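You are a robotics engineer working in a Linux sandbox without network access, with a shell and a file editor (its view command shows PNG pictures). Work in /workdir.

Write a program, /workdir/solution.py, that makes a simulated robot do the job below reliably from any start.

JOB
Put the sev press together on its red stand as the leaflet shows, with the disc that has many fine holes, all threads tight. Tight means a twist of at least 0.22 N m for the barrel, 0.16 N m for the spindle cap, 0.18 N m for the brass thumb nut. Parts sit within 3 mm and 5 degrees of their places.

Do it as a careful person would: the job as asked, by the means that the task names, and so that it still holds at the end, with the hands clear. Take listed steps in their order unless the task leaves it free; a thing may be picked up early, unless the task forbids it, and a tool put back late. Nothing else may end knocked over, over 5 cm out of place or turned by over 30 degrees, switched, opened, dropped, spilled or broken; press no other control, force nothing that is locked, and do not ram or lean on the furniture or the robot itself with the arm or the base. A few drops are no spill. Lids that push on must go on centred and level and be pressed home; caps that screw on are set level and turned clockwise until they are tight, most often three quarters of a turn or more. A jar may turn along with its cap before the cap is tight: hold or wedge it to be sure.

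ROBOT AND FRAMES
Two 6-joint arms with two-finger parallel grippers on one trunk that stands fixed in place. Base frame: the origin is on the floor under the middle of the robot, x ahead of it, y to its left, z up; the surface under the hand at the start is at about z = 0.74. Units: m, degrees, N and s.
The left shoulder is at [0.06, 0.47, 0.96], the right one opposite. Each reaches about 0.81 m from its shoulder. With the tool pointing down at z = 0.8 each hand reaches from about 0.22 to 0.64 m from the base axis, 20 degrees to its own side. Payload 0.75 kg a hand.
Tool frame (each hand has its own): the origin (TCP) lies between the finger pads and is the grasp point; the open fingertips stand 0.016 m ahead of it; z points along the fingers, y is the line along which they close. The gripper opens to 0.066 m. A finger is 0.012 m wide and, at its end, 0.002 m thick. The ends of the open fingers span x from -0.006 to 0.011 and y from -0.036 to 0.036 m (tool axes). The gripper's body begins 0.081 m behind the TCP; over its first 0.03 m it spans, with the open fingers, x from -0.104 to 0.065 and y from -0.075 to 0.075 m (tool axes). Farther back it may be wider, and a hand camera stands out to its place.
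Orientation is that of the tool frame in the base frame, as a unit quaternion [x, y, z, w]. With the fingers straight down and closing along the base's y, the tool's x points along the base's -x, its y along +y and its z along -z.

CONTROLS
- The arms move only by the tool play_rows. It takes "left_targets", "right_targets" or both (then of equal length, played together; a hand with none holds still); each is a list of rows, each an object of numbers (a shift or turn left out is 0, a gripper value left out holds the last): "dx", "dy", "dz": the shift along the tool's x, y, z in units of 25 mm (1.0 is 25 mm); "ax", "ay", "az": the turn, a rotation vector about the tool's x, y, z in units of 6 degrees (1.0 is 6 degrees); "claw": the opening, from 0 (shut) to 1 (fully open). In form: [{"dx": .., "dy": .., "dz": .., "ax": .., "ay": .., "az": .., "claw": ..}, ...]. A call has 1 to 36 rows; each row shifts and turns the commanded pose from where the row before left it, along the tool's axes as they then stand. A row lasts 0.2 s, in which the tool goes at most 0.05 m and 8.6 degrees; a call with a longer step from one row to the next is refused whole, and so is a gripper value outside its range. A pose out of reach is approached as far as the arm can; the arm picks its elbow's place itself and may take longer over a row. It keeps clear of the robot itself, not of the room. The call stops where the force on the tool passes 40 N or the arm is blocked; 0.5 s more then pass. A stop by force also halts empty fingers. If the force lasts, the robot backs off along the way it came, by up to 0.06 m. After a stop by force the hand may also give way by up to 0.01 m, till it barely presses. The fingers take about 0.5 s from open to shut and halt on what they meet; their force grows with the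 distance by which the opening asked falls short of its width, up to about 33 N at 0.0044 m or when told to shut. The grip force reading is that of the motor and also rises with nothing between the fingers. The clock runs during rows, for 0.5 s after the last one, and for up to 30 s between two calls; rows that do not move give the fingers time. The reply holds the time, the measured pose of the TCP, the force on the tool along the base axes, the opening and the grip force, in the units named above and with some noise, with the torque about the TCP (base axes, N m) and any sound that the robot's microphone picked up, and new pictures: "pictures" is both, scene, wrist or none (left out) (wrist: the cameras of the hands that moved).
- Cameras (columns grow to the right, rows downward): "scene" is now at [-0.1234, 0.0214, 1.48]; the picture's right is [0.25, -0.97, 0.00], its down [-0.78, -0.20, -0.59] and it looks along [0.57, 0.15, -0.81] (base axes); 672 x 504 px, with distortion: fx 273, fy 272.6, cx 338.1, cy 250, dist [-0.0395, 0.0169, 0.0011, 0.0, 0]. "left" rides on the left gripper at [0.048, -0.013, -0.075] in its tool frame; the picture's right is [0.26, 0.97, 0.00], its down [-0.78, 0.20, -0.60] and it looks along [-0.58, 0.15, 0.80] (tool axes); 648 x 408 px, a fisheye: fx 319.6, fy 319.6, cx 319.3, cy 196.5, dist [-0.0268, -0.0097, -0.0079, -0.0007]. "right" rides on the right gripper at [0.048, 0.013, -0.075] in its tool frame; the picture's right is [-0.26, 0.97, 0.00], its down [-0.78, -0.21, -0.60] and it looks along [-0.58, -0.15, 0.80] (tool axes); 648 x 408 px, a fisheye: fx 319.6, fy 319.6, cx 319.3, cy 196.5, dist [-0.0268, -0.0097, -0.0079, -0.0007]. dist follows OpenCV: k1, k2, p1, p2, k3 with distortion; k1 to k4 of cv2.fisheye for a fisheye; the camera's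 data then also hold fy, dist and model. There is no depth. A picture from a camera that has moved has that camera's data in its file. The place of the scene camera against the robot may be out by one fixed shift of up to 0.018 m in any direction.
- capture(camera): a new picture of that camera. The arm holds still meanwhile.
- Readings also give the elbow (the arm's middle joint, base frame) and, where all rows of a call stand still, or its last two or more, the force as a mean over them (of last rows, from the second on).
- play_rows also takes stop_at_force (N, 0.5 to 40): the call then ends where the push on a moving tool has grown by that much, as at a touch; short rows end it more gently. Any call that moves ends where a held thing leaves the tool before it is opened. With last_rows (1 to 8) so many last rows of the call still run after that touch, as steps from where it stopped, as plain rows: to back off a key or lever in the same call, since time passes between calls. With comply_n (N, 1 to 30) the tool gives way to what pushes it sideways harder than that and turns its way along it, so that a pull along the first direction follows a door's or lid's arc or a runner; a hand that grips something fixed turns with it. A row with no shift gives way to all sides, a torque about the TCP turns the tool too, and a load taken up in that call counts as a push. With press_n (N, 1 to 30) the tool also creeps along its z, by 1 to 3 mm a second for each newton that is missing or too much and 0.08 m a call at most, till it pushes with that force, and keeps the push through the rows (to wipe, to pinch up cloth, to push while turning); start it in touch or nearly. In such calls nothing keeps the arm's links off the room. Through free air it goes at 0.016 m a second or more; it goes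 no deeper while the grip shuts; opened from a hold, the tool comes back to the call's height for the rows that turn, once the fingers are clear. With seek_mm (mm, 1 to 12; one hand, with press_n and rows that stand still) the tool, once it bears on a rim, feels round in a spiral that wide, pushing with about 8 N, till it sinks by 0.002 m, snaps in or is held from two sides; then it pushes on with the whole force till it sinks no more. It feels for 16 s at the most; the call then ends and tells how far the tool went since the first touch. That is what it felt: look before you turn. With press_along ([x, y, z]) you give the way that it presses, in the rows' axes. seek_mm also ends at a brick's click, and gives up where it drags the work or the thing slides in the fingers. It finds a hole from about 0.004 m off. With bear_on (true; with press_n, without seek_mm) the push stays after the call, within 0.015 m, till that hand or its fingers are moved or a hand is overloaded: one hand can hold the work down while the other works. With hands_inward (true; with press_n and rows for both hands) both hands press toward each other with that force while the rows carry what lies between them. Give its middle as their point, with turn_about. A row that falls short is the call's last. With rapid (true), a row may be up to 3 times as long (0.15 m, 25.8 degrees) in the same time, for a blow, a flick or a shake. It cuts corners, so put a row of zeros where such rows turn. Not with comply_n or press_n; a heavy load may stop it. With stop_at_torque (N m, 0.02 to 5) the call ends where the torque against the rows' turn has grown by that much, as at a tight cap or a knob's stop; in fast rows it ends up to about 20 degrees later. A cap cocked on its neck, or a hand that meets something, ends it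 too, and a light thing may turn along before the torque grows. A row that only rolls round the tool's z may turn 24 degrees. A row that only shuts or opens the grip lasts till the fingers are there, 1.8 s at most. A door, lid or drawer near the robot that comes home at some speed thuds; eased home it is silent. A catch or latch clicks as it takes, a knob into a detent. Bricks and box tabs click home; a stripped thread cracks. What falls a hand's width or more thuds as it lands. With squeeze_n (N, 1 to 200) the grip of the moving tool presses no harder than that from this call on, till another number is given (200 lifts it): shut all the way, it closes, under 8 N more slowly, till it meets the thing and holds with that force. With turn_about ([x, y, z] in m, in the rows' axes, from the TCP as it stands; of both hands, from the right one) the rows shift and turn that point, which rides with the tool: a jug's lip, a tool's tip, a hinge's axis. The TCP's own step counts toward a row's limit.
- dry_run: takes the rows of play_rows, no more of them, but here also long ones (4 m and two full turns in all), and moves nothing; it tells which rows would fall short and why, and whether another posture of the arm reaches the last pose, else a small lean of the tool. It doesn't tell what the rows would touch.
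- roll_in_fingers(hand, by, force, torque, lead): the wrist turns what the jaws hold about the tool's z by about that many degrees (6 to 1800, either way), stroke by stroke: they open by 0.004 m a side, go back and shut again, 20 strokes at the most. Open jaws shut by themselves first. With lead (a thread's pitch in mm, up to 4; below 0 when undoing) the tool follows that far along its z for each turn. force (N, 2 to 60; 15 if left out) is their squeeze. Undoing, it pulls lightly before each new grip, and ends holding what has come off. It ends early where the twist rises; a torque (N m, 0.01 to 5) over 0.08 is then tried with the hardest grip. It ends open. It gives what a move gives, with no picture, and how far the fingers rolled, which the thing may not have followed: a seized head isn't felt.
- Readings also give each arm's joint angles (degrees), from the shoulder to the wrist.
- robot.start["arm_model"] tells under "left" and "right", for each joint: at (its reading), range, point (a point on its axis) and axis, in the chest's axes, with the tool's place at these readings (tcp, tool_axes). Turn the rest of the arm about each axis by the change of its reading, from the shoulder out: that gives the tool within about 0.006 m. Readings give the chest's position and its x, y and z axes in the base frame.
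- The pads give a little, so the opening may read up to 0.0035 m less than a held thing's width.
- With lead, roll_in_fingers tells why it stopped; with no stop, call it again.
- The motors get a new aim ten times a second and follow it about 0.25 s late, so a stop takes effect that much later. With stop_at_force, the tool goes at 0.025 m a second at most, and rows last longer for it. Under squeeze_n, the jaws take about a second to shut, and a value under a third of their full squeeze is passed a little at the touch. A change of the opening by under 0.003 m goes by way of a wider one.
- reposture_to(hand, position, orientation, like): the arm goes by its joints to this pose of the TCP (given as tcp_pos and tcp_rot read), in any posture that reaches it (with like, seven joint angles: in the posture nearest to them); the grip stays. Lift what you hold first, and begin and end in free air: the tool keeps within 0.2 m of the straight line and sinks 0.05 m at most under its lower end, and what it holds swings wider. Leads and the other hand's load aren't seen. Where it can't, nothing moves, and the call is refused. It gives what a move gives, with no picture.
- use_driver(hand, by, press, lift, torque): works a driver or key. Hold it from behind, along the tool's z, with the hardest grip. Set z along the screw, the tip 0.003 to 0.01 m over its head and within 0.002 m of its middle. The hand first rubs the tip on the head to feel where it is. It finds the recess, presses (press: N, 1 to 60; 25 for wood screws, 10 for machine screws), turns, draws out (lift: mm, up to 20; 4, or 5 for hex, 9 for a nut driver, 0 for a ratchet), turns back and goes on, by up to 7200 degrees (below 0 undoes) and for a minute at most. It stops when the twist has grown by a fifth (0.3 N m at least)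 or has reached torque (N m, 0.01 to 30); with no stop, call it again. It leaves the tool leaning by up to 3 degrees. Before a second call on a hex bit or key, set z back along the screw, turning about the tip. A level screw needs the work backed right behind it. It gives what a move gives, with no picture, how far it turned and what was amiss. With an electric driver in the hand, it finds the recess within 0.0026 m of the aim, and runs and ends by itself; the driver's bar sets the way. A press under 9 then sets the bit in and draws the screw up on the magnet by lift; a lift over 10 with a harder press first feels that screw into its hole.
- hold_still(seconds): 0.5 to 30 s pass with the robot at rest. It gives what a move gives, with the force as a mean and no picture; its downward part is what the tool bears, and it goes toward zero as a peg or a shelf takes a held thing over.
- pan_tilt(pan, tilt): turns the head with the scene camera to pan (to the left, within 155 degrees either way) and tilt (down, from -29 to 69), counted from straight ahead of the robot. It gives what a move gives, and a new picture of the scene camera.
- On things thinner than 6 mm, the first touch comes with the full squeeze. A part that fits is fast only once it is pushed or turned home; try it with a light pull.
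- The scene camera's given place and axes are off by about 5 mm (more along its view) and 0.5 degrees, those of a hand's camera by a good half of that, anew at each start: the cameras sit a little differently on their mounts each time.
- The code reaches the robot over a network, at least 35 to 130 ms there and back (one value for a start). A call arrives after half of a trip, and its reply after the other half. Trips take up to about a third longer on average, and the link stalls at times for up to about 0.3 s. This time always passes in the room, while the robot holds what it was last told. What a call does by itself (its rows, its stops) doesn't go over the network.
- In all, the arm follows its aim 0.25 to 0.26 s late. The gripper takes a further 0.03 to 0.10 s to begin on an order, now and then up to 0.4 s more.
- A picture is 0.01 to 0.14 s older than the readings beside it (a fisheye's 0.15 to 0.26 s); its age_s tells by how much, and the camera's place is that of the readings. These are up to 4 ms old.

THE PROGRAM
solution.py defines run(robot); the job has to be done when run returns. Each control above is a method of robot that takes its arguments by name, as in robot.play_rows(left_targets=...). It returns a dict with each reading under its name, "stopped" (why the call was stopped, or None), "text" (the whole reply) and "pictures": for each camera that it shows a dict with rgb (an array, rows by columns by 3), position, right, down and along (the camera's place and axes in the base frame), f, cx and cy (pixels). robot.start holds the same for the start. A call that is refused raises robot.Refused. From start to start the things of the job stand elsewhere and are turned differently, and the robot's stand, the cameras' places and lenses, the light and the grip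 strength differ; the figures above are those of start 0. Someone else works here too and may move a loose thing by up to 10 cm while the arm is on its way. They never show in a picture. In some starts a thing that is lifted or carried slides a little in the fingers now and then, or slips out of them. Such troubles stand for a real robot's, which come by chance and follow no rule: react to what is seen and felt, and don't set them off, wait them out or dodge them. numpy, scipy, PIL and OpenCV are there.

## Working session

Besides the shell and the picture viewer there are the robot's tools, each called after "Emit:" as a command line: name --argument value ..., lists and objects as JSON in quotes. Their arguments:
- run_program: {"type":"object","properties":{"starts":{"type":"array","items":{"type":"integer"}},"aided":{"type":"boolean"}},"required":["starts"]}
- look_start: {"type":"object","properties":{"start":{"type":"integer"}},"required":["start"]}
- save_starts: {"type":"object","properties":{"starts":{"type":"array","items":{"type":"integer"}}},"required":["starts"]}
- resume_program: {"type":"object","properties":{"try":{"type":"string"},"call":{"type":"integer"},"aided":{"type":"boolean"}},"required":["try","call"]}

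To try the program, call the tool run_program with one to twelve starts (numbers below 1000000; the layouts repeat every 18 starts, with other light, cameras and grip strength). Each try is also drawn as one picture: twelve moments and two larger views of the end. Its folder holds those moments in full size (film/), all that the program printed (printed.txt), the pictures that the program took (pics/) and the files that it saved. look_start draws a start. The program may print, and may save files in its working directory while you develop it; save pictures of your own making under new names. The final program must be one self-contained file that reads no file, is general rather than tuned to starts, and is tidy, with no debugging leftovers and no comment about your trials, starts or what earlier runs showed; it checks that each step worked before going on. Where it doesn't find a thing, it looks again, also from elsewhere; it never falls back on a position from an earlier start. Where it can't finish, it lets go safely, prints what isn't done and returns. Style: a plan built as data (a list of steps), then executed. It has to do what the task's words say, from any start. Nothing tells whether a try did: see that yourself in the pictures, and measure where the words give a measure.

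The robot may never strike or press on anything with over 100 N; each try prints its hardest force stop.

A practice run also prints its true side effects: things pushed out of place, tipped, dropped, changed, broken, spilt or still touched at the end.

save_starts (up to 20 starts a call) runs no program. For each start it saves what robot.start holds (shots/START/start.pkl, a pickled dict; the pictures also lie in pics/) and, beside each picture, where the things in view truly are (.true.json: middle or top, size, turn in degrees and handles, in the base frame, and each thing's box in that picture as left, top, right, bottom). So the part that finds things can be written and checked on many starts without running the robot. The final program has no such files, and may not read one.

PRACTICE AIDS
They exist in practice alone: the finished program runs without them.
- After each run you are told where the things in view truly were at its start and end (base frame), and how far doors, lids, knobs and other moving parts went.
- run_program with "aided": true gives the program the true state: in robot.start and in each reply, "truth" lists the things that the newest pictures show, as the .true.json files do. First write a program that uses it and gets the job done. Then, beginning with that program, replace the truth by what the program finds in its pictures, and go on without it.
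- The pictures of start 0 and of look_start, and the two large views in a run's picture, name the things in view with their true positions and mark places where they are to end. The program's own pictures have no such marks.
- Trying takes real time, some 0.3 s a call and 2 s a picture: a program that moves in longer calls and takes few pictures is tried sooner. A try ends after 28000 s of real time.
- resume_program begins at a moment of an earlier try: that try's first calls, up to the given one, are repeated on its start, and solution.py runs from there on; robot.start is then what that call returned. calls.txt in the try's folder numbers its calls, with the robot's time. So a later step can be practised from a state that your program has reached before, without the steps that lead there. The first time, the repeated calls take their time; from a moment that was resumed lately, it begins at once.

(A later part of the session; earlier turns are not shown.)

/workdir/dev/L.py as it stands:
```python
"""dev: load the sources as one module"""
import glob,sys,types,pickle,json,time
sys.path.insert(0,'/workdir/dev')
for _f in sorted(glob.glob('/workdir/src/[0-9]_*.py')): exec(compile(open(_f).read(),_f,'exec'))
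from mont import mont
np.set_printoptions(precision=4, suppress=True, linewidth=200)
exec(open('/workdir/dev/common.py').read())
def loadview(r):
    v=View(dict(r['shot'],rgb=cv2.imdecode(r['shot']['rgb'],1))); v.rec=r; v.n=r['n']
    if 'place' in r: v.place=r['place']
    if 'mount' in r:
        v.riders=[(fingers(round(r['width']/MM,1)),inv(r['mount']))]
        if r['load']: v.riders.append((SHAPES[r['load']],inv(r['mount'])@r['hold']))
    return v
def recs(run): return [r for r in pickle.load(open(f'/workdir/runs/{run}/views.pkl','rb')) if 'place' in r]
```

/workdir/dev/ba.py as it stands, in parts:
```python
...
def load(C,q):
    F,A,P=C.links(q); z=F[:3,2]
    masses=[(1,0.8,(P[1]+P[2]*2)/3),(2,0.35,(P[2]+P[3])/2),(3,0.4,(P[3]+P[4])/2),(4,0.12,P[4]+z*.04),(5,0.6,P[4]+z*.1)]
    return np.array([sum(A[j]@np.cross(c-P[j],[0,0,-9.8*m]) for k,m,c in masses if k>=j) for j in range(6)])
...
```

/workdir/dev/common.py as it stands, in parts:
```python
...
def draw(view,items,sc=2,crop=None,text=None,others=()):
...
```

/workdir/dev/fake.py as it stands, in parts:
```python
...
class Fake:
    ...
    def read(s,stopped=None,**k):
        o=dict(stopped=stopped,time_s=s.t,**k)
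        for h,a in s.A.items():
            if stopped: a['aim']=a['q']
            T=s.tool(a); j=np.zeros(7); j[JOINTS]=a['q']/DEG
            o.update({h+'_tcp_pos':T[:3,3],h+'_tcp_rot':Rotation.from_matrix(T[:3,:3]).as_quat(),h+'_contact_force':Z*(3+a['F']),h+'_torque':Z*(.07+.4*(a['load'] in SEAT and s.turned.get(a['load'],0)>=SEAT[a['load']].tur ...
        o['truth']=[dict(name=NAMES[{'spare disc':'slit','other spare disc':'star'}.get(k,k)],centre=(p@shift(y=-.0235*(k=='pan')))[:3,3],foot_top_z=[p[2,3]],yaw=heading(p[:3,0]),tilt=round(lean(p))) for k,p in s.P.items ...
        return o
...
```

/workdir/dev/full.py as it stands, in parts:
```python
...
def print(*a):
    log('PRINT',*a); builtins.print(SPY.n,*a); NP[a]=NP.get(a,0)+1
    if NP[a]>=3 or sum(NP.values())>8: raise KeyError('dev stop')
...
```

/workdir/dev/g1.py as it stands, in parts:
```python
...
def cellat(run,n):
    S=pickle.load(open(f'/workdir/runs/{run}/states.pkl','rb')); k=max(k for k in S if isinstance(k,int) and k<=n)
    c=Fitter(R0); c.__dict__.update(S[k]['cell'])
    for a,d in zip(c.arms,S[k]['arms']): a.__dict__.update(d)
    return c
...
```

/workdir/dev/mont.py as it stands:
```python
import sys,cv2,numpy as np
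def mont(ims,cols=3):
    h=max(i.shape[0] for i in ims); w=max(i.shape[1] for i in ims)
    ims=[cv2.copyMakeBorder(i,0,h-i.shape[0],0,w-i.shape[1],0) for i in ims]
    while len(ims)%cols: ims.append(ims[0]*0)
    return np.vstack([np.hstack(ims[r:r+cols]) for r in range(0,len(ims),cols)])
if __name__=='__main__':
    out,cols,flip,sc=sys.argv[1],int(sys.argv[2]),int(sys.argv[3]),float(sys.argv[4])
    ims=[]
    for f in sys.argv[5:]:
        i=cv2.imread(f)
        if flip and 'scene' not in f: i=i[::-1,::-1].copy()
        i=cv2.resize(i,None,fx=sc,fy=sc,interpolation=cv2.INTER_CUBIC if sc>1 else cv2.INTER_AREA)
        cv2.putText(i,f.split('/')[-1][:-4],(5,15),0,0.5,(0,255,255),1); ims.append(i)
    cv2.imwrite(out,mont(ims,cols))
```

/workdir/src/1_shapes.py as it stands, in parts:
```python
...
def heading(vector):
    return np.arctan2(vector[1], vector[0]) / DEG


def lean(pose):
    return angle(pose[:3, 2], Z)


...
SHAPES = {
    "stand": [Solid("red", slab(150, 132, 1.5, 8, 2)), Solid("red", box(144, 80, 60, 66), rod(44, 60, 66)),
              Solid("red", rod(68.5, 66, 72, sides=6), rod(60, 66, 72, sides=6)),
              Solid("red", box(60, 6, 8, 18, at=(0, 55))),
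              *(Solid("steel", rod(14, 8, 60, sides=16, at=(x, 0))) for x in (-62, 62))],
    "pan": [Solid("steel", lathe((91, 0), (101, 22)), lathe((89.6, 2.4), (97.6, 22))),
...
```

```bash
cd /workdir && cat src/4_cell.py; sed -n 100,230p src/3_arm.py
```

```text
# ---------------------------------------------------------------- the work place

def skeleton(shape, gap):
    """Points on the edges of a shape."""
    return np.vstack([solid.edges(X + Y, gap)[0][::1 + len(solid.corners) // 30] for solid in shape]
                     + [solid.corners for solid in shape if len(solid.corners) <= 12])


PALM_POINTS = MM * np.array([*product(np.linspace(-104, 65, 7), np.linspace(-75, 75, 7), (-81, -125)),
                             *product((35, 55, 75), (-30, -15, 0, 15, 30), (-65, -100)),
                             *product((-45, -15, 15, 45), (-45, -15, 15, 45), (-150, -175, -200, -225))])
FOREARM_GIRTH = 0.035 * np.array([X, -X, Y, -Y, -Z])


@lru_cache(maxsize=None)
def hand_points(opening_mm):
    return np.vstack([skeleton(fingers(opening_mm)[::3], 8 * MM), PALM_POINTS])


def vantage(arm, point, bearing, slant, distance, roll):
    """The pose from which the hand's camera sees the point just past the fingertips.

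    The bearing counts from the way that leads from the shoulder to the point.
    """
    tool = turn(Z, heading(point - arm.chain.shoulder) + bearing) @ turn(Y, -slant)
    sight = -tool[:3, 2]
    tool = tool @ turn(Z, roll) @ turn(Y, 19) @ DOWN
    return frame(tool[:3, :3], point - sight * distance - moved(tool, arm.mount[:3, 3]))


class Cell:
    """What is known of the table, and how the arms get about over it."""

    def __init__(self, robot):
        self.robot = robot
        self.readings = dict(robot.start)
        self.arms = self.left, self.right = [Arm(robot, self.readings, side) for side in ("left", "right")]
        self.worker = self.left
        self.places = {}
        self.mounted = []
        self.turned = {}  # the parts that are fast on the press, with the degrees that they have been turned
        self.swerves = cycle((0, 12, -12))

    # ---- getting about

    def clearance(self, points, without=()):
        """The distance from the points to the table or the nearest thing on it."""
        return self.distance(points, self.places.keys() - without, points[:, 2].min() - TABLE)

    def distance(self, points, names, most):
        for name in names:
            local = moved(inv(self.places[name]), points)
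            low, high = extent(name)
            local = local[np.maximum(low - local, local - high).max(1) < most]
            if len(local):
                most = min(most, *(solid.distance(local).min() for solid in SHAPES[name]))
        return most

    def room(self, arm, joints, opening=None, without=()):
        """The clearance of the forearm and the hand: as it is with its load, or empty at a given opening."""
        pose, _, points = arm.chain.links(joints)
        limbs = [moved(pose, hand_points(round((opening or arm.reading("width")) / MM))),
                 *np.linspace(points[2] + FOREARM_GIRTH, points[4] + FOREARM_GIRTH, 12)]
        if arm.load and not opening:
            limbs.append(moved(pose @ arm.hold, part_points(arm.load)))
        return self.clearance(np.vstack(limbs), without)

    def escapes(self, arm, joints):
        """Ways, with their lengths, from a posture into free air: away from the press, then up."""
        pose, least = arm.chain.pose(joints), min(self.room(arm, joints), 15 * MM) - 4 * MM
        away = between(self.places.get("stand", np.eye(4)), pose)[:3] * (1, 1, 0)
        for aside in range(4):
            corner = arm.chain.joints(arm.chain.within_reach(shift(*away / norm(away) * 0.035 * aside) @ pose), joints)
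            for notches in range(9):
                top = np.minimum(corner + notches * np.radians([0, -5, 0, 0, 5, 0]), arm.chain.high)
                room = self.room(arm, top)
                if room < least and notches == 0:
                    return
                if room < least:
                    break
                if room > 20 * MM:
                    yield 2.5 * aside + notches, [joints, corner, top]

    def route(self, arm, start, end):
        """Postures that lead from start to end, no higher over the things than is needed to clear them."""
        pairs = product(self.escapes(arm, start), self.escapes(arm, end))
        for (_, out), (_, back) in sorted(pairs, key=lambda pair: pair[0][0] + pair[1][0]):
            if all(self.room(arm, joints) > 20 * MM for joints in arm.swing(out[-1], back[-1])):
                stops = out + back[::-1]
                return [joints for a, b in zip(stops, stops[1:]) if norm(a - b) > DEG / 10 for joints in arm.swing(a, b)] + [end]
        raise Trouble(f"the {arm.side} arm has no clear way")

    def travel(self, arm, goal, rest=1):
        end = arm.chain.posture(goal)
        if end is None:
            raise Trouble(f"a pose is out of the {arm.side} arm's reach")
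        stopped = arm.follow(self.route(arm, arm.joints(), end), rest)
        if stopped:
            raise Trouble(f"the {arm.side} arm was stopped on its way: {stopped}")

    def park(self, arm):
        rest = shift(0.33, 0.56 * arm.sign, 1.0) @ DOWN
        if norm(between(arm.pose(), rest)[:3]) > 0.04:
            self.travel(arm, rest)

    def other(self, arm):
        return self.right if arm is self.left else self.left

    def view_from(self, arm, point, bearing, slant, nearest, roll, screens=()):
        """A picture of the point from as near as the arm gets in this direction; None if one of the screens hides it."""
        self.park(self.other(arm))
        for distance in np.arange(nearest, 0.5, 0.025):
            pose = vantage(arm, point, bearing, slant, distance, roll)
            joints = arm.chain.posture(pose)
            if joints is not None and joints[2] > 40 * DEG and self.room(arm, joints) > 50 * MM:
                if self.distance(np.linspace(point, moved(pose, arm.mount[:3, 3]), 40), screens, 1) < 12 * MM:
                    break
                self.travel(arm, pose)
                return arm.look()
        return None

    # ---- finding the furnishings and calibrating

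    def overview(self, pan):
        return View(self.robot.pan_tilt(pan=pan, tilt=52)["pictures"]["scene"])

    def find_furnishings(self):
        """Finds the stand, the trays and the leaflet with the head's camera."""
        sought = {"stand": (range(0, 180, 15), 0.55), "leaflet": (range(-130, -49, 5), 0.6),
                  "green tray": (range(-180, 0, 6), 0.5), "grey tray": (range(-180, 0, 6), 0.5)}
        for arm in self.arms:
            self.park(arm)
        for pan in (8, 30, -15):
            view = self.overview(pan)
            for name, (yaws, enough) in list(sought.items()):
                spots = [shift(x, y, TABLE) for x in (0.36, 0.54, 0.72) for y in np.arange(-0.3, 0.61, 0.18)]
                if name == "grey tray" and "green tray" in self.places:
                    spots = [spot for spot in spots if norm(between(spot, self.places["green tray"])[:2]) > 0.2]
                poses = [spot @ turn(Z, yaw) for spot in spots for yaw in yaws]
                found = search([view], SHAPES[name], poses, 0.1, 10 * MM, slack(10, 3, 0.5, 10))
                if found.share > enough:
                    self.places[name] = found.pose
                    del sought[name]
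            if not sought:
                break
        if "stand" in sought:
            raise Trouble("the red stand is not to be seen")

    def calibrate(self):
        """Finds the errors of the joint readings from pictures of the stand taken all round it; False if they disagree."""
        rough, seen = self.places["stand"], []
        for arm in (self.left, self.right):
            self.park(self.other(arm))
            arm.grip(OPEN)
            arm.find_mount()
            for count, angles in enumerate(CALIBRATION_VIEWS[arm.side]):
                stand = self.places["stand"]
                view = self.view_from(arm, moved(stand, 0.035 * Z), *angles)
                if view:
                    poses = [shift(z=z) @ stand @ turn(Z, yaw) for yaw in (-8, 0, 8) for z in (-0.015, 0, 0.015)]
                    found = search([view], SHAPES["stand"], poses, 0.1, 5 * MM, slack(20, 20, 6, 10))
                    if found.share > 0.5:
                        seen += matches([view], SHAPES["stand"], found.pose, 2)
                        self.adjust(seen, (1000, 1000, 2))
            if sum(view.arm is arm for view, _ in seen) < 3:
                raise Trouble(f"the {arm.side} camera does not see the stand")
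        views = [view for view, _ in seen]
        self.places["stand"] = best_turn(views, SHAPES["stand"], BACK_STOP, self.places["stand"], (0, 180))
        for reach in (3, 2):
            self.adjust(matches(views, SHAPES["stand"], self.places["stand"], reach), (1,))
        for name in self.places.keys() - {"stand"}:
            self.places[name] = shift(*between(rough, self.places["stand"])[:2]) @ on_table(self.places[name])
        return sum(sighting([view], SHAPES["stand"], self.places["stand"]).share < 0.35 for view in views) < 2

    def adjust(self, seen, tolerances):
        """Fits the joint offsets of both arms and the stand's pose to the edges seen."""
        stand = on_table(self.places["stand"])
        leeway = np.r_[np.radians([0.7, 0.7, 0.7, 4, 4, 4] * 2), slack(30, 0.5, 0.05, 10)]

        def errors(x):
            offsets = {self.left: x[:6], self.right: x[6:12]}
            for view, _ in seen:
                view.place = view.arm.chain.pose(view.joints + offsets[view.arm]) @ view.arm.mount
            return np.concatenate([view.errors(edges, nudged(stand, x[12:])) for view, edges in seen])

        for view, _ in seen:
            view.arm.placed(view)
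        unknowns = np.r_[self.left.offsets, self.right.offsets, np.zeros(6)]
        weights = 0.2 * np.concatenate([edges.weights * edges.strengths for _, edges in seen])
        for tolerance in tolerances:
            unknowns = solve(errors, weights, unknowns, leeway, tolerance)
        self.left.offsets, self.right.offsets = unknowns[:6], unknowns[6:12]
        self.places["stand"] = nudged(stand, unknowns[12:])
        for view, _ in seen:
            view.arm.placed(view)


# bearing, slant, least distance, roll
CALIBRATION_VIEWS = {
    "left": [(0, 20, 0.28, 0), (45, 38, 0.24, -30), (20, 25, 0.22, 55), (90, 15, 0.22, 30),
             (0, 45, 0.24, 0), (-45, 38, 0.24, 30), (-20, 25, 0.22, -55), (-90, 15, 0.22, -30), (0, 0, 0.22, 0)],
    "right": [(0, 45, 0.26, 0), (-25, 48, 0.24, 10), (-15, 42, 0.24, -50), (0, 55, 0.24, 0),
              (20, 48, 0.24, -10), (10, 42, 0.24, 50), (0, 35, 0.22, 0)],
}


@lru_cache(maxsize=None)
def part_points(name):
    return skeleton(SHAPES[name], 10 * MM)


@lru_cache(maxsize=None)
def corners(name):
    return np.vstack([solid.corners for solid in SHAPES[name]])


@lru_cache(maxsize=None)
def extent(name):
    return corners(name).min(0), corners(name).max(0)

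    def fingers(self):
        return fingers(round(self.reading("width") / MM, 1))

    def look(self):
        view = View(self.robot.capture(camera=self.side)["pictures"][self.side])
        self.pictures += 1
        change = between(self.read_mount, inv(self.read_pose()) @ view.read_place)
        self.read_mount = nudged(self.read_mount, change / self.pictures)
        view.arm, view.joints = self, self.joints()
        view.riders = [(self.fingers(), inv(self.mount))]
        if self.load:
            view.riders.append((SHAPES[self.load], inv(self.mount) @ self.hold))
        return self.placed(view)

    def placed(self, view):
        """Gives the view its true place, as far as the arm is calibrated."""
        view.joints = self.chain.joints(view.read_place @ inv(self.read_mount), view.joints)
        view.place = self.chain.pose(view.joints + self.offsets) @ self.mount
        return view

    def find_mount(self):
        """Tells from the outline of the fingers how the camera sits on the hand."""
        view = self.look()
        view.place, view.riders = np.eye(4), []
        leeway = np.r_[[3 * MM] * 3, [0.15 * DEG] * 3]
        self.mount = inv(fit([view], self.fingers(), inv(self.mount), leeway, (30, 20, 10, 6, 3, 2)))

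    def play(self, rows, **options):
        """Plays the rows; tells why they were stopped, if they were."""
        for first in range(0, len(rows), 36):
            self.readings.update(self.robot.play_rows(**{f"{self.side}_targets": rows[first:first + 36]}, **options))
            if self.readings["stopped"]:
                break
        return self.readings["stopped"]

    def friction(self, joints):
        """By how much each motor's aim must lead its joint to move it backward and forward."""
        stretch = norm((self.chain.links(joints)[2][4] - self.chain.shoulder)[:2])
        back = np.array([0.15, np.interp(stretch, (0.25, 0.58), (0.7, 2.2)), 0.45, 0.2, 0.25, 0.2])
        return -back * DEG, np.array([0.15, 0.5, 0.45, 0.2, 0.25, 0.2]) * DEG

    def follow(self, path, rest=0, **options):
        """Goes through a list of joint angles, with the aim leading by the friction of each joint."""
        start = last = self.joints()
        aims, way = [start + self.lead], np.zeros(6)
        for joints in path:
            back, forward = self.friction(joints)
            way = np.where(np.abs(joints - last) > 0.02 * DEG, np.sign(joints - last), way)
            wanted = np.where(way > 0, forward, np.where(way < 0, back, np.clip(self.lead, back / 3, forward / 3)))
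            aims.append(joints + wanted)
            last = joints
        poses = [self.chain.pose(aim - self.offsets) for aim in aims]
        rows = [row for a, b in zip(poses, poses[1:]) for row in rows_between(a, b)]
        stopped = self.play(rows + [{"dx": 0.0}] * rest, **options)
        short = last - self.joints()
        # Half of a small shortfall is put down to friction, so that the next aim makes up for it.
        self.lead = np.zeros(6) if stopped else wanted + np.clip(short / 2, -0.3 * DEG, 0.3 * DEG)
        return stopped

    def creep(self, goal, **options):
        """One small move, made with no more joints than it needs: each that moves adds its scatter."""
        joints = self.joints()
        pose, axes, points = self.chain.links(joints)
        scale = slack(0.3, 0.8, 0.4, 0.4)
        slopes, error = (np.c_[np.cross(axes, pose[:3, 3] - points), axes] / scale).T, between(pose, goal) / scale
        options_by_cost = []
        for used in product((0, 1), repeat=6):
            step = np.linalg.lstsq(slopes * used, error, rcond=1e-9)[0] * used
            scatter = np.where(step * self.lead > 0, 0.05, 0.1) * DEG * used
            options_by_cost.append((norm(slopes @ step - error) ** 2 + norm(slopes * scatter) ** 2, step))
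        return self.follow([joints + min(options_by_cost, key=lambda pair: pair[0])[1]], **options)

    def trace(self, poses, **options):
        path = [self.joints()]
        for pose in poses:
            path.append(self.chain.joints(self.chain.within_reach(pose), path[-1]))
        if np.abs(np.diff(path, axis=0)).max() > 30 * DEG:
            raise Trouble(f"the {self.side} arm can't follow the way")
        return self.follow(path[1:], **options)

    def slide(self, goal, pace=0.015, **options):
        """Goes straight to the goal, by the pace in each row."""
        start = self.pose()
        step = between(start, goal)
        count = int(max(norm(step[:3]) / pace, norm(step[3:]) / (6 * DEG))) + 1
        return self.trace([nudged(start, step * (k + 1) / count) for k in range(count)], **options)

    def swing(self, start, goal):
        """Joint angles on the way from one posture to another, eased at both ends."""
        count = int(np.max(np.abs(goal - start) / np.radians([3, 3, 4, 5, 5, 6]))) + 2
        return [start + (goal - start) * (1 - np.cos(np.pi * k / count)) / 2 for k in range(1, count + 1)]

    def settle(self, goal, tolerance, tries=8):
        """Corrects until the fingertips are within the tolerance sideways and twice that in height."""
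        for _ in range(tries):
            error = between(self.pose(), goal)
            if norm(error[:3] * (1, 1, 0.5)) < tolerance and norm(error[3:]) < 1.0 * DEG:
                return True
            self.creep(goal)
        return False

    def push(self):
        """The upward force on the hand, reckoned about the shoulder to leave out the elbow's friction."""
        _, axes, points = self.chain.links(self.joints())
        lever = np.cross(axes[1], points[4] - points[1])
        return lever @ self.reading("contact_force") / lever[2]

    def torque(self):
        """The torque with which the hand turns its load clockwise about the plumb line."""
        along = self.read_pose()[:3, 2]
        return (along @ self.reading("torque") + WRIST_FRICTION) / along[2]

    def can_lift(self, tool, mass):
        """Whether the shoulder is strong enough to raise the arm from this pose with this load."""
        wrist, tip = norm((moved(tool, np.array([self.chain.wrist, 0 * Z])) - self.chain.shoulder)[:, :2], axis=1)
        return 0.85 * wrist + (0.15 + 0.35 * mass) * tip < 0.635

    def grip(self, opening):
        self.play([{"claw": float(np.clip(opening / OPEN, 0, 1))}, {"dx": 0.0}])


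def rows_between(a, b):
    """Rows for play_rows that take the aim from pose a to pose b."""
    step = between(np.eye(4), inv(a) @ b)
    if norm(step[:3]) > 0.048 or norm(step[3:]) > 8.4 * DEG:
        middle = nudged(a, between(a, b) / 2)
        return rows_between(a, middle) + rows_between(middle, b)
    values = np.r_[step[:3] / 0.025, step[3:] / (6 * DEG)]
    return [dict(zip(("dx", "dy", "dz", "ax", "ay", "az"), values.tolist()))]
```

```bash
cd /workdir && cat src/5_finding.py; cat dev/g1.py; cat dev/lg.sh; ls runs | tail -8
```

```text
# ---------------------------------------------------------------- finding the parts

FIRM, LEVEL, LOOSE = slack(0.5, 0.3, 0.05, 0.2), slack(5, 1.5, 0.1, 15), slack(5, 8, 8, 15)
WIDE = (18, 12, 8, 5, 3, 2)
SURE, LIKELY = 0.5, 0.36
MANY = 16
POST = 14 * MM
DISC_FACE = grid(0.024, MM / 2).reshape(97, 97, 3)
SURVEY = {"right": [(0.35, -0.03), (0.55, -0.08), (0.45, -0.17), (0.55, -0.3), (0.42, -0.35), (0.33, -0.2)],
          "left": [(0.42, 0.52), (0.35, 0.32), (0.5, 0.32), (0.5, 0.08), (0.33, 0.08)]}
TILES = [np.array([x, y, TABLE]) for x in (0.28, 0.4, 0.52, 0.63) for y in np.arange(-0.36, 0.65, 0.12)]


def middle(name, pose):
    return moved(pose, np.mean(extent(name), axis=0))


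def rests(name, leans):
    """The poses in which the part can lie at these leans, with its middle over the origin."""
    for tip in leans:
        pose = turn(X, tip)
        pose = shift(*-middle(name, pose)[:2], -moved(pose, corners(name))[:, 2].min()) @ pose
        period = PARTS[name].alike or (360 if tip % 180 else 1)
        yield from (turn(Z, yaw) @ pose for yaw in range(0, period, 6 if name == "handle" else 15))
    if name in DISCS:
        yield shift(z=POST)


def best_views(views, points, least=0.05):
    rated = sorted(((view.sight(points), view) for view in views), key=lambda pair: -pair[0])
    return [view for sight, view in rated[:3] if sight > least]


def credit(found):
    """The evidence for a sighting, with the benefit of the doubt for an upright part."""
    return found.evidence + 5 * (lean(found.pose) < 20) - 100 * (found.share < 0.3)


def with_handle(views, pose):
    """The pan's pose, turned to where its handle shows."""
    return best_turn(best_views(views, moved(pose, part_points("pan"))), SHAPES["pan"], PAN_HANDLE, pose, range(360))


def dots(view, pose):
    """A map of the small dark dots that the view shows on a disc at this pose."""
    face = sample(view.rgb, view.project(moved(pose, DISC_FACE + 2 * MM * Z))).sum(2)
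    dips = (1 - face / cv2.morphologyEx(face + 1, cv2.MORPH_CLOSE, np.ones((11, 11)))) * (norm(DISC_FACE, axis=2) < 0.02)
    return (dips > max(0.04, 0.4 * dips.max())).astype(np.uint8)


def holes(views, pose):
    """How many holes the disc shows in the view that shows most."""
    useful = best_views(views, moved(pose, part_points("disc")))
    return max((cv2.connectedComponents(dots(view, pose))[0] - 1 for view in useful), default=0)


def plane_of_holes(views, seat):
    """The pose, in this seat or over it, at which two views agree best on where the disc's holes are."""
    def agreement(pose):
        one, other = (cv2.GaussianBlur(255 * dots(view, pose), (0, 0), 1) for view in (views[0], views[-1]))
        return cv2.matchTemplate(one, other[3:-3, 3:-3], cv2.TM_CCOEFF_NORMED).max() + 0.15 * (pose is seat)

    aslant = [seat @ shift(z=rise * MM) @ turn(Z, yaw) @ turn(X, tip)
              for yaw, tip, rise in product(range(0, 360, 15), range(14, 64, 7), (1, 4.5, 8))]
    return max([seat, shift(z=12 * MM) @ seat, *aslant], key=agreement)


class Finder(Cell):
    """Keeps track of where the parts and the press are."""

    def floors(self, points):
        """The height of the table, tray or press under each point."""
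        fixed = [(SHAPES[name], pose) for name, pose in self.places.items() if name not in PARTS or name in self.mounted]
        points = points * (1, 1, 0) + TABLE * Z
        eye = points.mean(0) + 8 * Z
        return TABLE + 8 * np.maximum(0, 1 - cast(fixed, eye, points)[0] / norm(points - eye, axis=1))

    def around(self, name, pose):
        """The shapes that may hide some of the named thing."""
        reach = 0.12 + norm(extent(name)[1][:2])
        return [(SHAPES[other], place) for other, place in self.places.items()
                if other != name and "tray" not in other and norm(between(pose, place)[:2]) < reach]

    def appraise(self, name, views, pose):
        """Fits the thing in each view by itself, since their places don't agree to the millimetre."""
        shape, others = SHAPES[name], self.around(name, pose)
        found = [sighting([view], shape, fit([view], shape, pose, LEVEL, others=others), others)
                 for view in best_views(views, moved(pose, part_points(name)))]
        best = max(found, key=lambda one: one.evidence, default=Sighting(pose))
        return Sighting(best.pose, sum(one.due for one in found), sum(one.seen for one in found))

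    def seek(self, name, views, tiles, leans, radius=0.06):
        """The best sighting of the part round the given spots, where no other loose part is known to be."""
        rated, step = [], 5 * MM if radius > 0.03 else 2.5 * MM
        for tile in tiles:
            shifts = grid(radius, step)
            for other in self.places.keys() & PARTS.keys() - {name, *self.mounted}:
                away = norm((tile + shifts - self.places[other][:3, 3])[:, :2], axis=1)
                shifts = shifts[away > extent(other)[1][1] + extent(name)[1][1] - 8 * MM]
            if "leaflet" in self.places:
                x, y, _ = moved(inv(self.places["leaflet"]), tile + shifts).T
                shifts = shifts[(y < extent("leaflet")[0][1]) | (np.abs(x) > extent("leaflet")[1][0])]
            useful = best_views(views, tile + shifts) if len(shifts) else []
            if useful:
                shifts[:, 2] = self.floors(tile + shifts) - TABLE
                poses = [shift(*tile[:2], TABLE) @ rest for rest in rests(name, leans)]
                rated += peaks(useful, SHAPES[name], poses, shifts, step)
        poses = [pose for tip in leans for pose in likeliest([p for p in rated if abs(lean(p[1]) - tip) < 1], 5)]
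        poses += [self.places[name]] if name in self.places else []
        found = sorted((self.appraise(name, views, pose) for pose in poses), key=credit)[-2:]
        if name == "pan":
            found = [self.appraise(name, views, with_handle(views, one.pose)) for one in found]
        best = max(found, key=credit, default=Sighting(np.eye(4)))
        askew = [rival for one in found if best.share < 0.8 for rival in self.leaning(name, views, one.pose)]
        return max([best, *(rival for rival in askew if rival.share > best.share + 0.07)], key=credit)

    def leaning(self, name, views, pose):
        """Sightings of the part near this pose in which it leans on something."""
        useful, centre = best_views(views, moved(pose, part_points(name))), shift(*pose[:3, 3])
        for axis in (0 * X, X, -X, Y, -Y) if len(useful) > 1 else ():
            tilted = fit(useful, SHAPES[name], centre @ turn(axis, 12) @ inv(centre) @ pose, LOOSE, WIDE, self.around(name, pose))
            if lean(tilted) > (2 if name in ("pan", "handle") else 6):
                yield self.appraise(name, views, tilted)

    def survey(self):
        """Seeks the parts that are missing all over the table, from new sides till all are found."""
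        for bearing in (0, 35, -35):
            if PARTS.keys() <= self.places.keys():
                return
            views = []
            for arm in (self.right, self.left):
                views += [self.view_from(arm, np.r_[spot, TABLE], bearing, 25, 0.3, 0) for spot in SURVEY[arm.side]]
            views = [view for view in views if view]
            self.review(views)
            for name in PARTS:
                if name not in self.places:
                    found = self.seek(name, views, TILES, (0,))
                    if found.share < PARTS[name].shows + 0.05:
                        found = max(found, self.seek(name, views, TILES, PARTS[name].falls), key=credit)
                    if found.share > PARTS[name].shows - (0.12 if bearing else 0.04):
                        self.places[name] = found.pose
            loose = [name for name in DISCS if name in self.places and name not in self.mounted]
            self.places.update(zip(loose, sorted(map(self.places.get, loose), key=lambda pose: -holes(views, pose))))

    def close_views(self, point, slant, distance, arm=None, screens=()):
        """Two pictures of the point from different sides, which change from one time to the next."""
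        arm = arm or min(self.arms, key=lambda one: norm(point - one.chain.shoulder) - 0.04 * one.sign)
        views, swerve = [], next(self.swerves)
        for lower, roll, bearing in product((0, 10, 20, -20), (0, 160, -160), (-38, 38, 0, -76, 76)):
            view = self.view_from(arm, point, bearing + swerve, abs(slant + lower), distance, roll, screens)
            views += [view] if view else []
            if len(views) == 2:
                break
        return views

    def locate(self, name):
        """Makes sure from close by where and how the part lies; seeks farther if it has gone."""
        leans = (0, *PARTS[name].falls)
        for _ in range(4):
            self.survey()
            if name not in self.places:
                break
            spot = middle(name, self.places[name])
            distance = 0.15 + norm(extent(name)[1] - extent(name)[0]) / 2
            screens = [other for other in ["stand", *self.mounted] if self.distance(spot[None], [other], 1) > 0.02]
            views = self.close_views(spot, 30, distance, screens=screens)
            self.review(views, [name])
            found = self.seek(name, views, [spot], leans, 0.03)
            enough = PARTS[name].shows - 0.06 * (norm((middle(name, found.pose) - spot)[:2]) < 6 * MM)
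            if name == "disc":
                enough = LIKELY if holes(views, found.pose) > MANY else 1
            if found.share > enough:
                self.places[name] = found.pose
                return
            found = self.seek(name, views, spot + grid(0.12, 0.12), leans)
            if found.share > PARTS[name].shows - 0.1 and norm(middle(name, found.pose) - spot) > 5 * MM:
                self.places[name] = found.pose
            else:
                del self.places[name]
        raise Trouble(f"the {name} is not to be found")

    def confirm(self, name, view):
        """Corrects the part's place by a last look from where the hand is about to take it."""
        pose = self.places[name]
        poses = [spun(pose, yaw) for yaw in (range(-12, 13, 3) if PARTS[name].alike else [0])]
        found = search([view], SHAPES[name], poses, 12 * MM, 1.5 * MM, LEVEL, others=self.around(name, pose))
        if found.share < max(0.31, PARTS[name].shows - 0.16):
            raise Trouble(f"the {name} is no longer where it was")
        self.places[name] = found.pose

    def review(self, views, without=()):
        """Follows the things that these views show well, in case they have been moved."""
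        for name in self.places.keys() - {"leaflet", *self.mounted, *without}:
            pose = self.places[name]
            useful = best_views(views, moved(pose, part_points(name)), 0.25)
            found = self.appraise(name, useful, pose)
            if useful and found.share < SURE:
                yaws = [*range(-24, 25, 6), *[90] * ("tray" in name)]
                found = search(useful, SHAPES[name], [spun(pose, yaw) for yaw in yaws],
                               0.03 if name in DISCS else 0.11, 5 * MM, LEVEL, others=self.around(name, pose))
                found = self.appraise(name, useful, found.pose)
                if found.share > SURE + 0.1 and found.evidence > 15:
                    self.put_down(name, found.pose)
            elif useful and name != "stand":
                self.put_down(name, found.pose)

    def put_down(self, name, seen):
        """Notes that the thing has slid and turned to where it is seen, with all that is mounted on it."""
        pose = self.places[name]
        change = nudged(pose, between(pose, seen) * (1, 1, 0, 0, 0, 1)) @ inv(pose)
        for each in [name, *self.mounted] if name == "stand" else [name]:
            self.places[each] = change @ self.places[each]

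    def press(self, origin):
        """The shape of the stand with all that is mounted on it, about this origin."""
        return [solid.moved(inv(origin) @ self.places[name]) for name in ["stand", *self.mounted]
                if name not in ("disc", "piston") for solid in SHAPES[name]]

    def find_press(self, views, height, others=(), widely=True):
        """Corrects the place of the press so that it is truest at this height; returns how far it was off."""
        centre = self.places["stand"] @ shift(z=height)
        shape = self.press(centre)
        found = sighting(views, shape, fit(views, shape, centre, FIRM, others=others), others)
        searches = [(12 * MM, [0]), (0.11, range(-32, 33, 8))] if widely else []
        for radius, yaws in searches:
            if found.share < 0.7:
                poses = [centre @ turn(Z, yaw) for yaw in yaws]
                rival = search(views, shape, poses, radius, radius / 22, slack(5, 0.5, 0.05, 5), others=others)
                if rival.share > max(SURE, found.share + 0.1) and rival.evidence > max(found.evidence, 0) + 20:
                    found = rival
        if found.share > LIKELY:
            self.put_down("stand", found.pose)
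        elif widely and found.due > 40:
            raise Trouble("the press is no longer where it was")
        return norm(between(centre, self.places["stand"])[:2])

    def locate_press(self):
        """Looks at the press from two sides with an empty hand."""
        height = max(moved(self.places[name], corners(name))[:, 2].max() for name in ["stand", *self.mounted]) - TABLE
        self.find_press(self.close_views(moved(self.places["stand"], height / 2 * Z), 35, 0.25, self.left), height)
"""re-run close seeks offline"""
exec(open('/workdir/dev/mock.py').read().split("if __name__")[0]) if 0 else exec(open('/workdir/dev/L.py').read())
class R0: start=pickle.load(open('/workdir/shots/0/start.pkl','rb'))
def cellat(run,n):
    S=pickle.load(open(f'/workdir/runs/{run}/states.pkl','rb')); k=max(k for k in S if isinstance(k,int) and k<=n)
    c=Fitter(R0); c.__dict__.update(S[k]['cell'])
    for a,d in zip(c.arms,S[k]['arms']): a.__dict__.update(d)
    return c
def lines(run,key): return [l.split() for l in open(f'/workdir/runs/{run}/log.txt') if key in l]
RUNS=sorted(d.split('/')[-2] for d in glob.glob('/workdir/runs/0*/states.pkl') if d.split('/')[-2]>='014')
#!/bin/bash
# lg.sh run lo hi [width]
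awk -v a=$2 -v b=$3 '$1+0>=a && $1+0<=b' /workdir/runs/$1/log.txt | sed 's/ 740.0 / /; s/ l0.0)/)/g; s/\.0\([] ]\)/\1/g; s/False //; s/^\([0-9]*\) [0-9]*s /\1 /; s/-0 /0 /g; s/ 0\./ ./g; s/-0\./-./g; s/stopped in row//' | cut -c1-${4:-140}
020_start63
020_start64
020_start67
020_start71
fake12
fake2
fake4
fake5
```

```bash
cd /workdir && cat runs/020_start54/printed.txt; dev/lg.sh 020_start54 490 570 170; cat dev/show.py | head -40
```

```text
521 Trouble: the fingers met something before they were round the handle; trying again.
545 Trouble: the fingers met something before they were round the handle; trying again.
568 Trouble: the fingers met something before they were round the handle; trying again.
arry_out
    print(f"Trouble: {trouble}; trying again.")
    ~~~~~^^^^^^^^^^^^^^^^^^^^^^^^^^^^^^^^^^^^^^
  File "solution.py", line 2106, in print
    if NP[a]>=3 or sum(NP.values())>8: raise KeyError('dev stop')
                                       ^^^^^^^^^^^^^^^^^^^^^^^^^^
KeyError: 'dev stop'

497 WOUND cap 1072 .31 l0 g33 dw0 s169 16:-176 19:-177 31:-178 31:-178
504 press 2 .75/262 [0.1 .2 0 | 0 0 0] true (491 263 y169.0)
504 MEASURE cap .79/166 (0.6 .8 149.4 y156.0) true (0 0 149 y-156 t0)
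504 MARK cap
508 SQUARE (0 0 149 y-140.0) (0 0 149 y-156 t0)
512 seek handle 2 1 .85/90 (136 251.5 -1.3 y-79.4) true (137.7 250.9 0 y100 t0)
512 PICK left handle tilt (0, 0) eff 1.80 open 28 (307.7 41.6 738.5 y88.9)
514 confirm handle .85 [0.9 -.9 -2 | 0 0 -.2]
516 confirm handle .77 [-.1 -.1 -.4 | 0 0 .1]
521 advance left 10.7 [1.2 -.5 10.7 | 0 -.4 .2] P 16 
521 PRINT Trouble: the fingers met something before they were round the handle; trying again.
528 press 2 .69/534 [-.5 -.2 0 | 0 0 -0] true (491 263 y169.0)
532 SQUARE (0 0 149 y-58.0) (0 0 149 y-156 t0)
536 seek handle 2 1 .88/96 (134.8 251.2 -2.4 y-79.5) true (137.7 250.9 0 y100 t0)
536 PICK left handle tilt (0, 0) eff 1.70 open 28 (308.3 41.5 737.4 y88.8)
538 confirm handle .84 [0.3 -1 -1.2 | 0 0 -.1]
540 confirm handle .77 [0.1 -.4 -.2 | 0 0 .1]
545 advance left 10.9 [0.7 -.2 10.9 | -.2 -.4 .1] P 15.4 
545 PRINT Trouble: the fingers met something before they were round the handle; trying again.
552 press 2 .69/532 [-.1 -.1 0 | 0 0 0] true (491 263 y169.0)
556 SQUARE (0 0 149 y-58.0) (0 0 149 y-156 t0)
560 seek handle 2 1 .86/94 (134.3 251.3 -2.9 y-79.5) true (137.7 250.9 0 y100 t0)
560 PICK left handle tilt (0, 0) eff 1.67 open 28 (308.7 41.2 736.8 y88.7)
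562 confirm handle .85 [-.1 -.7 -1 | 0 0 -.1]
564 confirm handle .75 [0 -.4 -.2 | 0 0 .1]
568 advance left 11.1 [1.1 -.5 11.1 | .1 -.2 -.1] P 18 
568 PRINT Trouble: the fingers met something before they were round the handle; trying again.
568 FINAL pan(0.7 -.8 8 y0 t0) ring(0 0 66 y-3 t0) disc(-.2 1 70 y60 t0) barrel(0 0 72 y22 t0) piston(-1 -.2 72 y-60 t0) cap(0 0 149 y-156 t0) handle(137.7 250.9 0 y100 t
568 CPU {'travel': 8, 'calibrate': 15, 'put_down': 0, 'review': 7, 'seek': 68, 'survey': 53, 'close_views': 6, 'find_press': 21, 'way_in': 6, 'grips': 5, 'hover': 1, 'con
568 Traceback (most recent call last):
568 END cpu 181 real 2104 {'play_rows': [444.0, 1559], 'pan_tilt': [1.0, 2], 'capture': [123.0, 240]}
"""show.py run:n[,n..] ... : draws the noted items on the views taken at these calls"""
exec(open('/workdir/dev/L.py').read())
import os
ims=[]; W=int(os.environ.get('W',500)); SC=float(os.environ.get('SC',2)); COLS=int(os.environ.get('COLS',3)); only=os.environ.get('ONLY')
for a in sys.argv[1:]:
    run,ns=a.split(':'); R=recs(run)
    for n in ns.split(','):
        lo,hi=(int(x) for x in (n.split('-')*2)[:2])
        for r in R:
            if lo<=r['n']<=hi:
                v=loadview(r); its={}
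                for k,p in r.get('items',[]): its.setdefault(k,p)
                if only: its={k:p for k,p in its.items() if k in only}
                it=[(SHAPES[k],p) for k,p in its.items()]
                im=draw(v,it,SC,(W,W) if it else None,f"{run[4:]} {r['n']}",it)
                if not it: im=cv2.resize(im,(W,W*im.shape[0]//im.shape[1])); im=np.vstack([im,np.zeros((W-len(im),W,3),np.uint8)])
                ims.append(im)
ims+=[ims[0]*0]*(-len(ims)%COLS)
cv2.imwrite('/tmp/s.png',np.vstack([np.hstack(ims[i:i+COLS]) for i in range(0,len(ims),COLS)]))
```

```bash
cd /workdir && export OPENBLAS_NUM_THREADS=1 && cat > /tmp/t1.py <<'E'
exec(open('/workdir/dev/g1.py').read())
run='020_start54'
R=recs(run)
c=cellat(run,516)
for k,p in c.places.items(): print(k,(p[:3,3]*1000).round(1),round(heading(p[:3,0]),1),round(lean(p),1))
ims=[]
for r in R:
    if r['n'] in (510,512,514,516):
        v=loadview(r)
        it=[(SHAPES[k],c.places[k]) for k in ('handle','grey tray','green tray')]
        ims.append(draw(v,it,1.4,None,str(r['n']),it))
print([i.shape for i in ims])
cv2.imwrite('/tmp/s.png',np.vstack([np.hstack(ims[:2]),np.hstack(ims[2:4])]))
E
python3 /tmp/t1.py; cat dev/L.py | head -60; python3 - <<'E'
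import json
for t in json.load(open('/workdir/shots/0/pics/000_scene.true.json')) if 1 else []:
    print(t)
E
```

```text
stand [492.  260.2 739.8] 168.3 0.0
leaflet [727.3 277.7 740. ] -96.2 0.0
green tray [464.6 515.1 740. ] -93.8 0.0
grey tray [441.5  21.7 740. ] -90.3 0.0
spare disc [398.5 599.8 757.3] 5.7 0.0
other spare disc [386.6 443.1 757.6] 1.4 0.0
handle [308.8  41.9 740. ] 89.0 0.0
nut [429.5 -45.3 743.9] 3.0 0.0
pan [491.2 260.9 749.1] 168.8 0.0
ring [492.  260.2 805.8] 108.2 0.0
disc [492.  260.2 809.8] -31.7 0.0
barrel [492.  260.2 811.8] 105.6 0.0
piston [492.  260.2 811.8] 28.3 0.0
cap [492.  260.2 888.8] -35.8 0.0
[(571, 907, 3), (571, 907, 3), (571, 907, 3), (571, 907, 3)]
"""dev: load the sources as one module"""
import glob,sys,types,pickle,json,time
sys.path.insert(0,'/workdir/dev')
for _f in sorted(glob.glob('/workdir/src/[0-9]_*.py')): exec(compile(open(_f).read(),_f,'exec'))
from mont import mont
np.set_printoptions(precision=4, suppress=True, linewidth=200)
exec(open('/workdir/dev/common.py').read())
def loadview(r):
    v=View(dict(r['shot'],rgb=cv2.imdecode(r['shot']['rgb'],1))); v.rec=r; v.n=r['n']
    if 'place' in r: v.place=r['place']
    if 'mount' in r:
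        v.riders=[(fingers(round(r['width']/MM,1)),inv(r['mount']))]
        if r['load']: v.riders.append((SHAPES[r['load']],inv(r['mount'])@r['hold']))
    return v
def recs(run): return [r for r in pickle.load(open(f'/workdir/runs/{run}/views.pkl','rb')) if 'place' in r]
time_s
things
```

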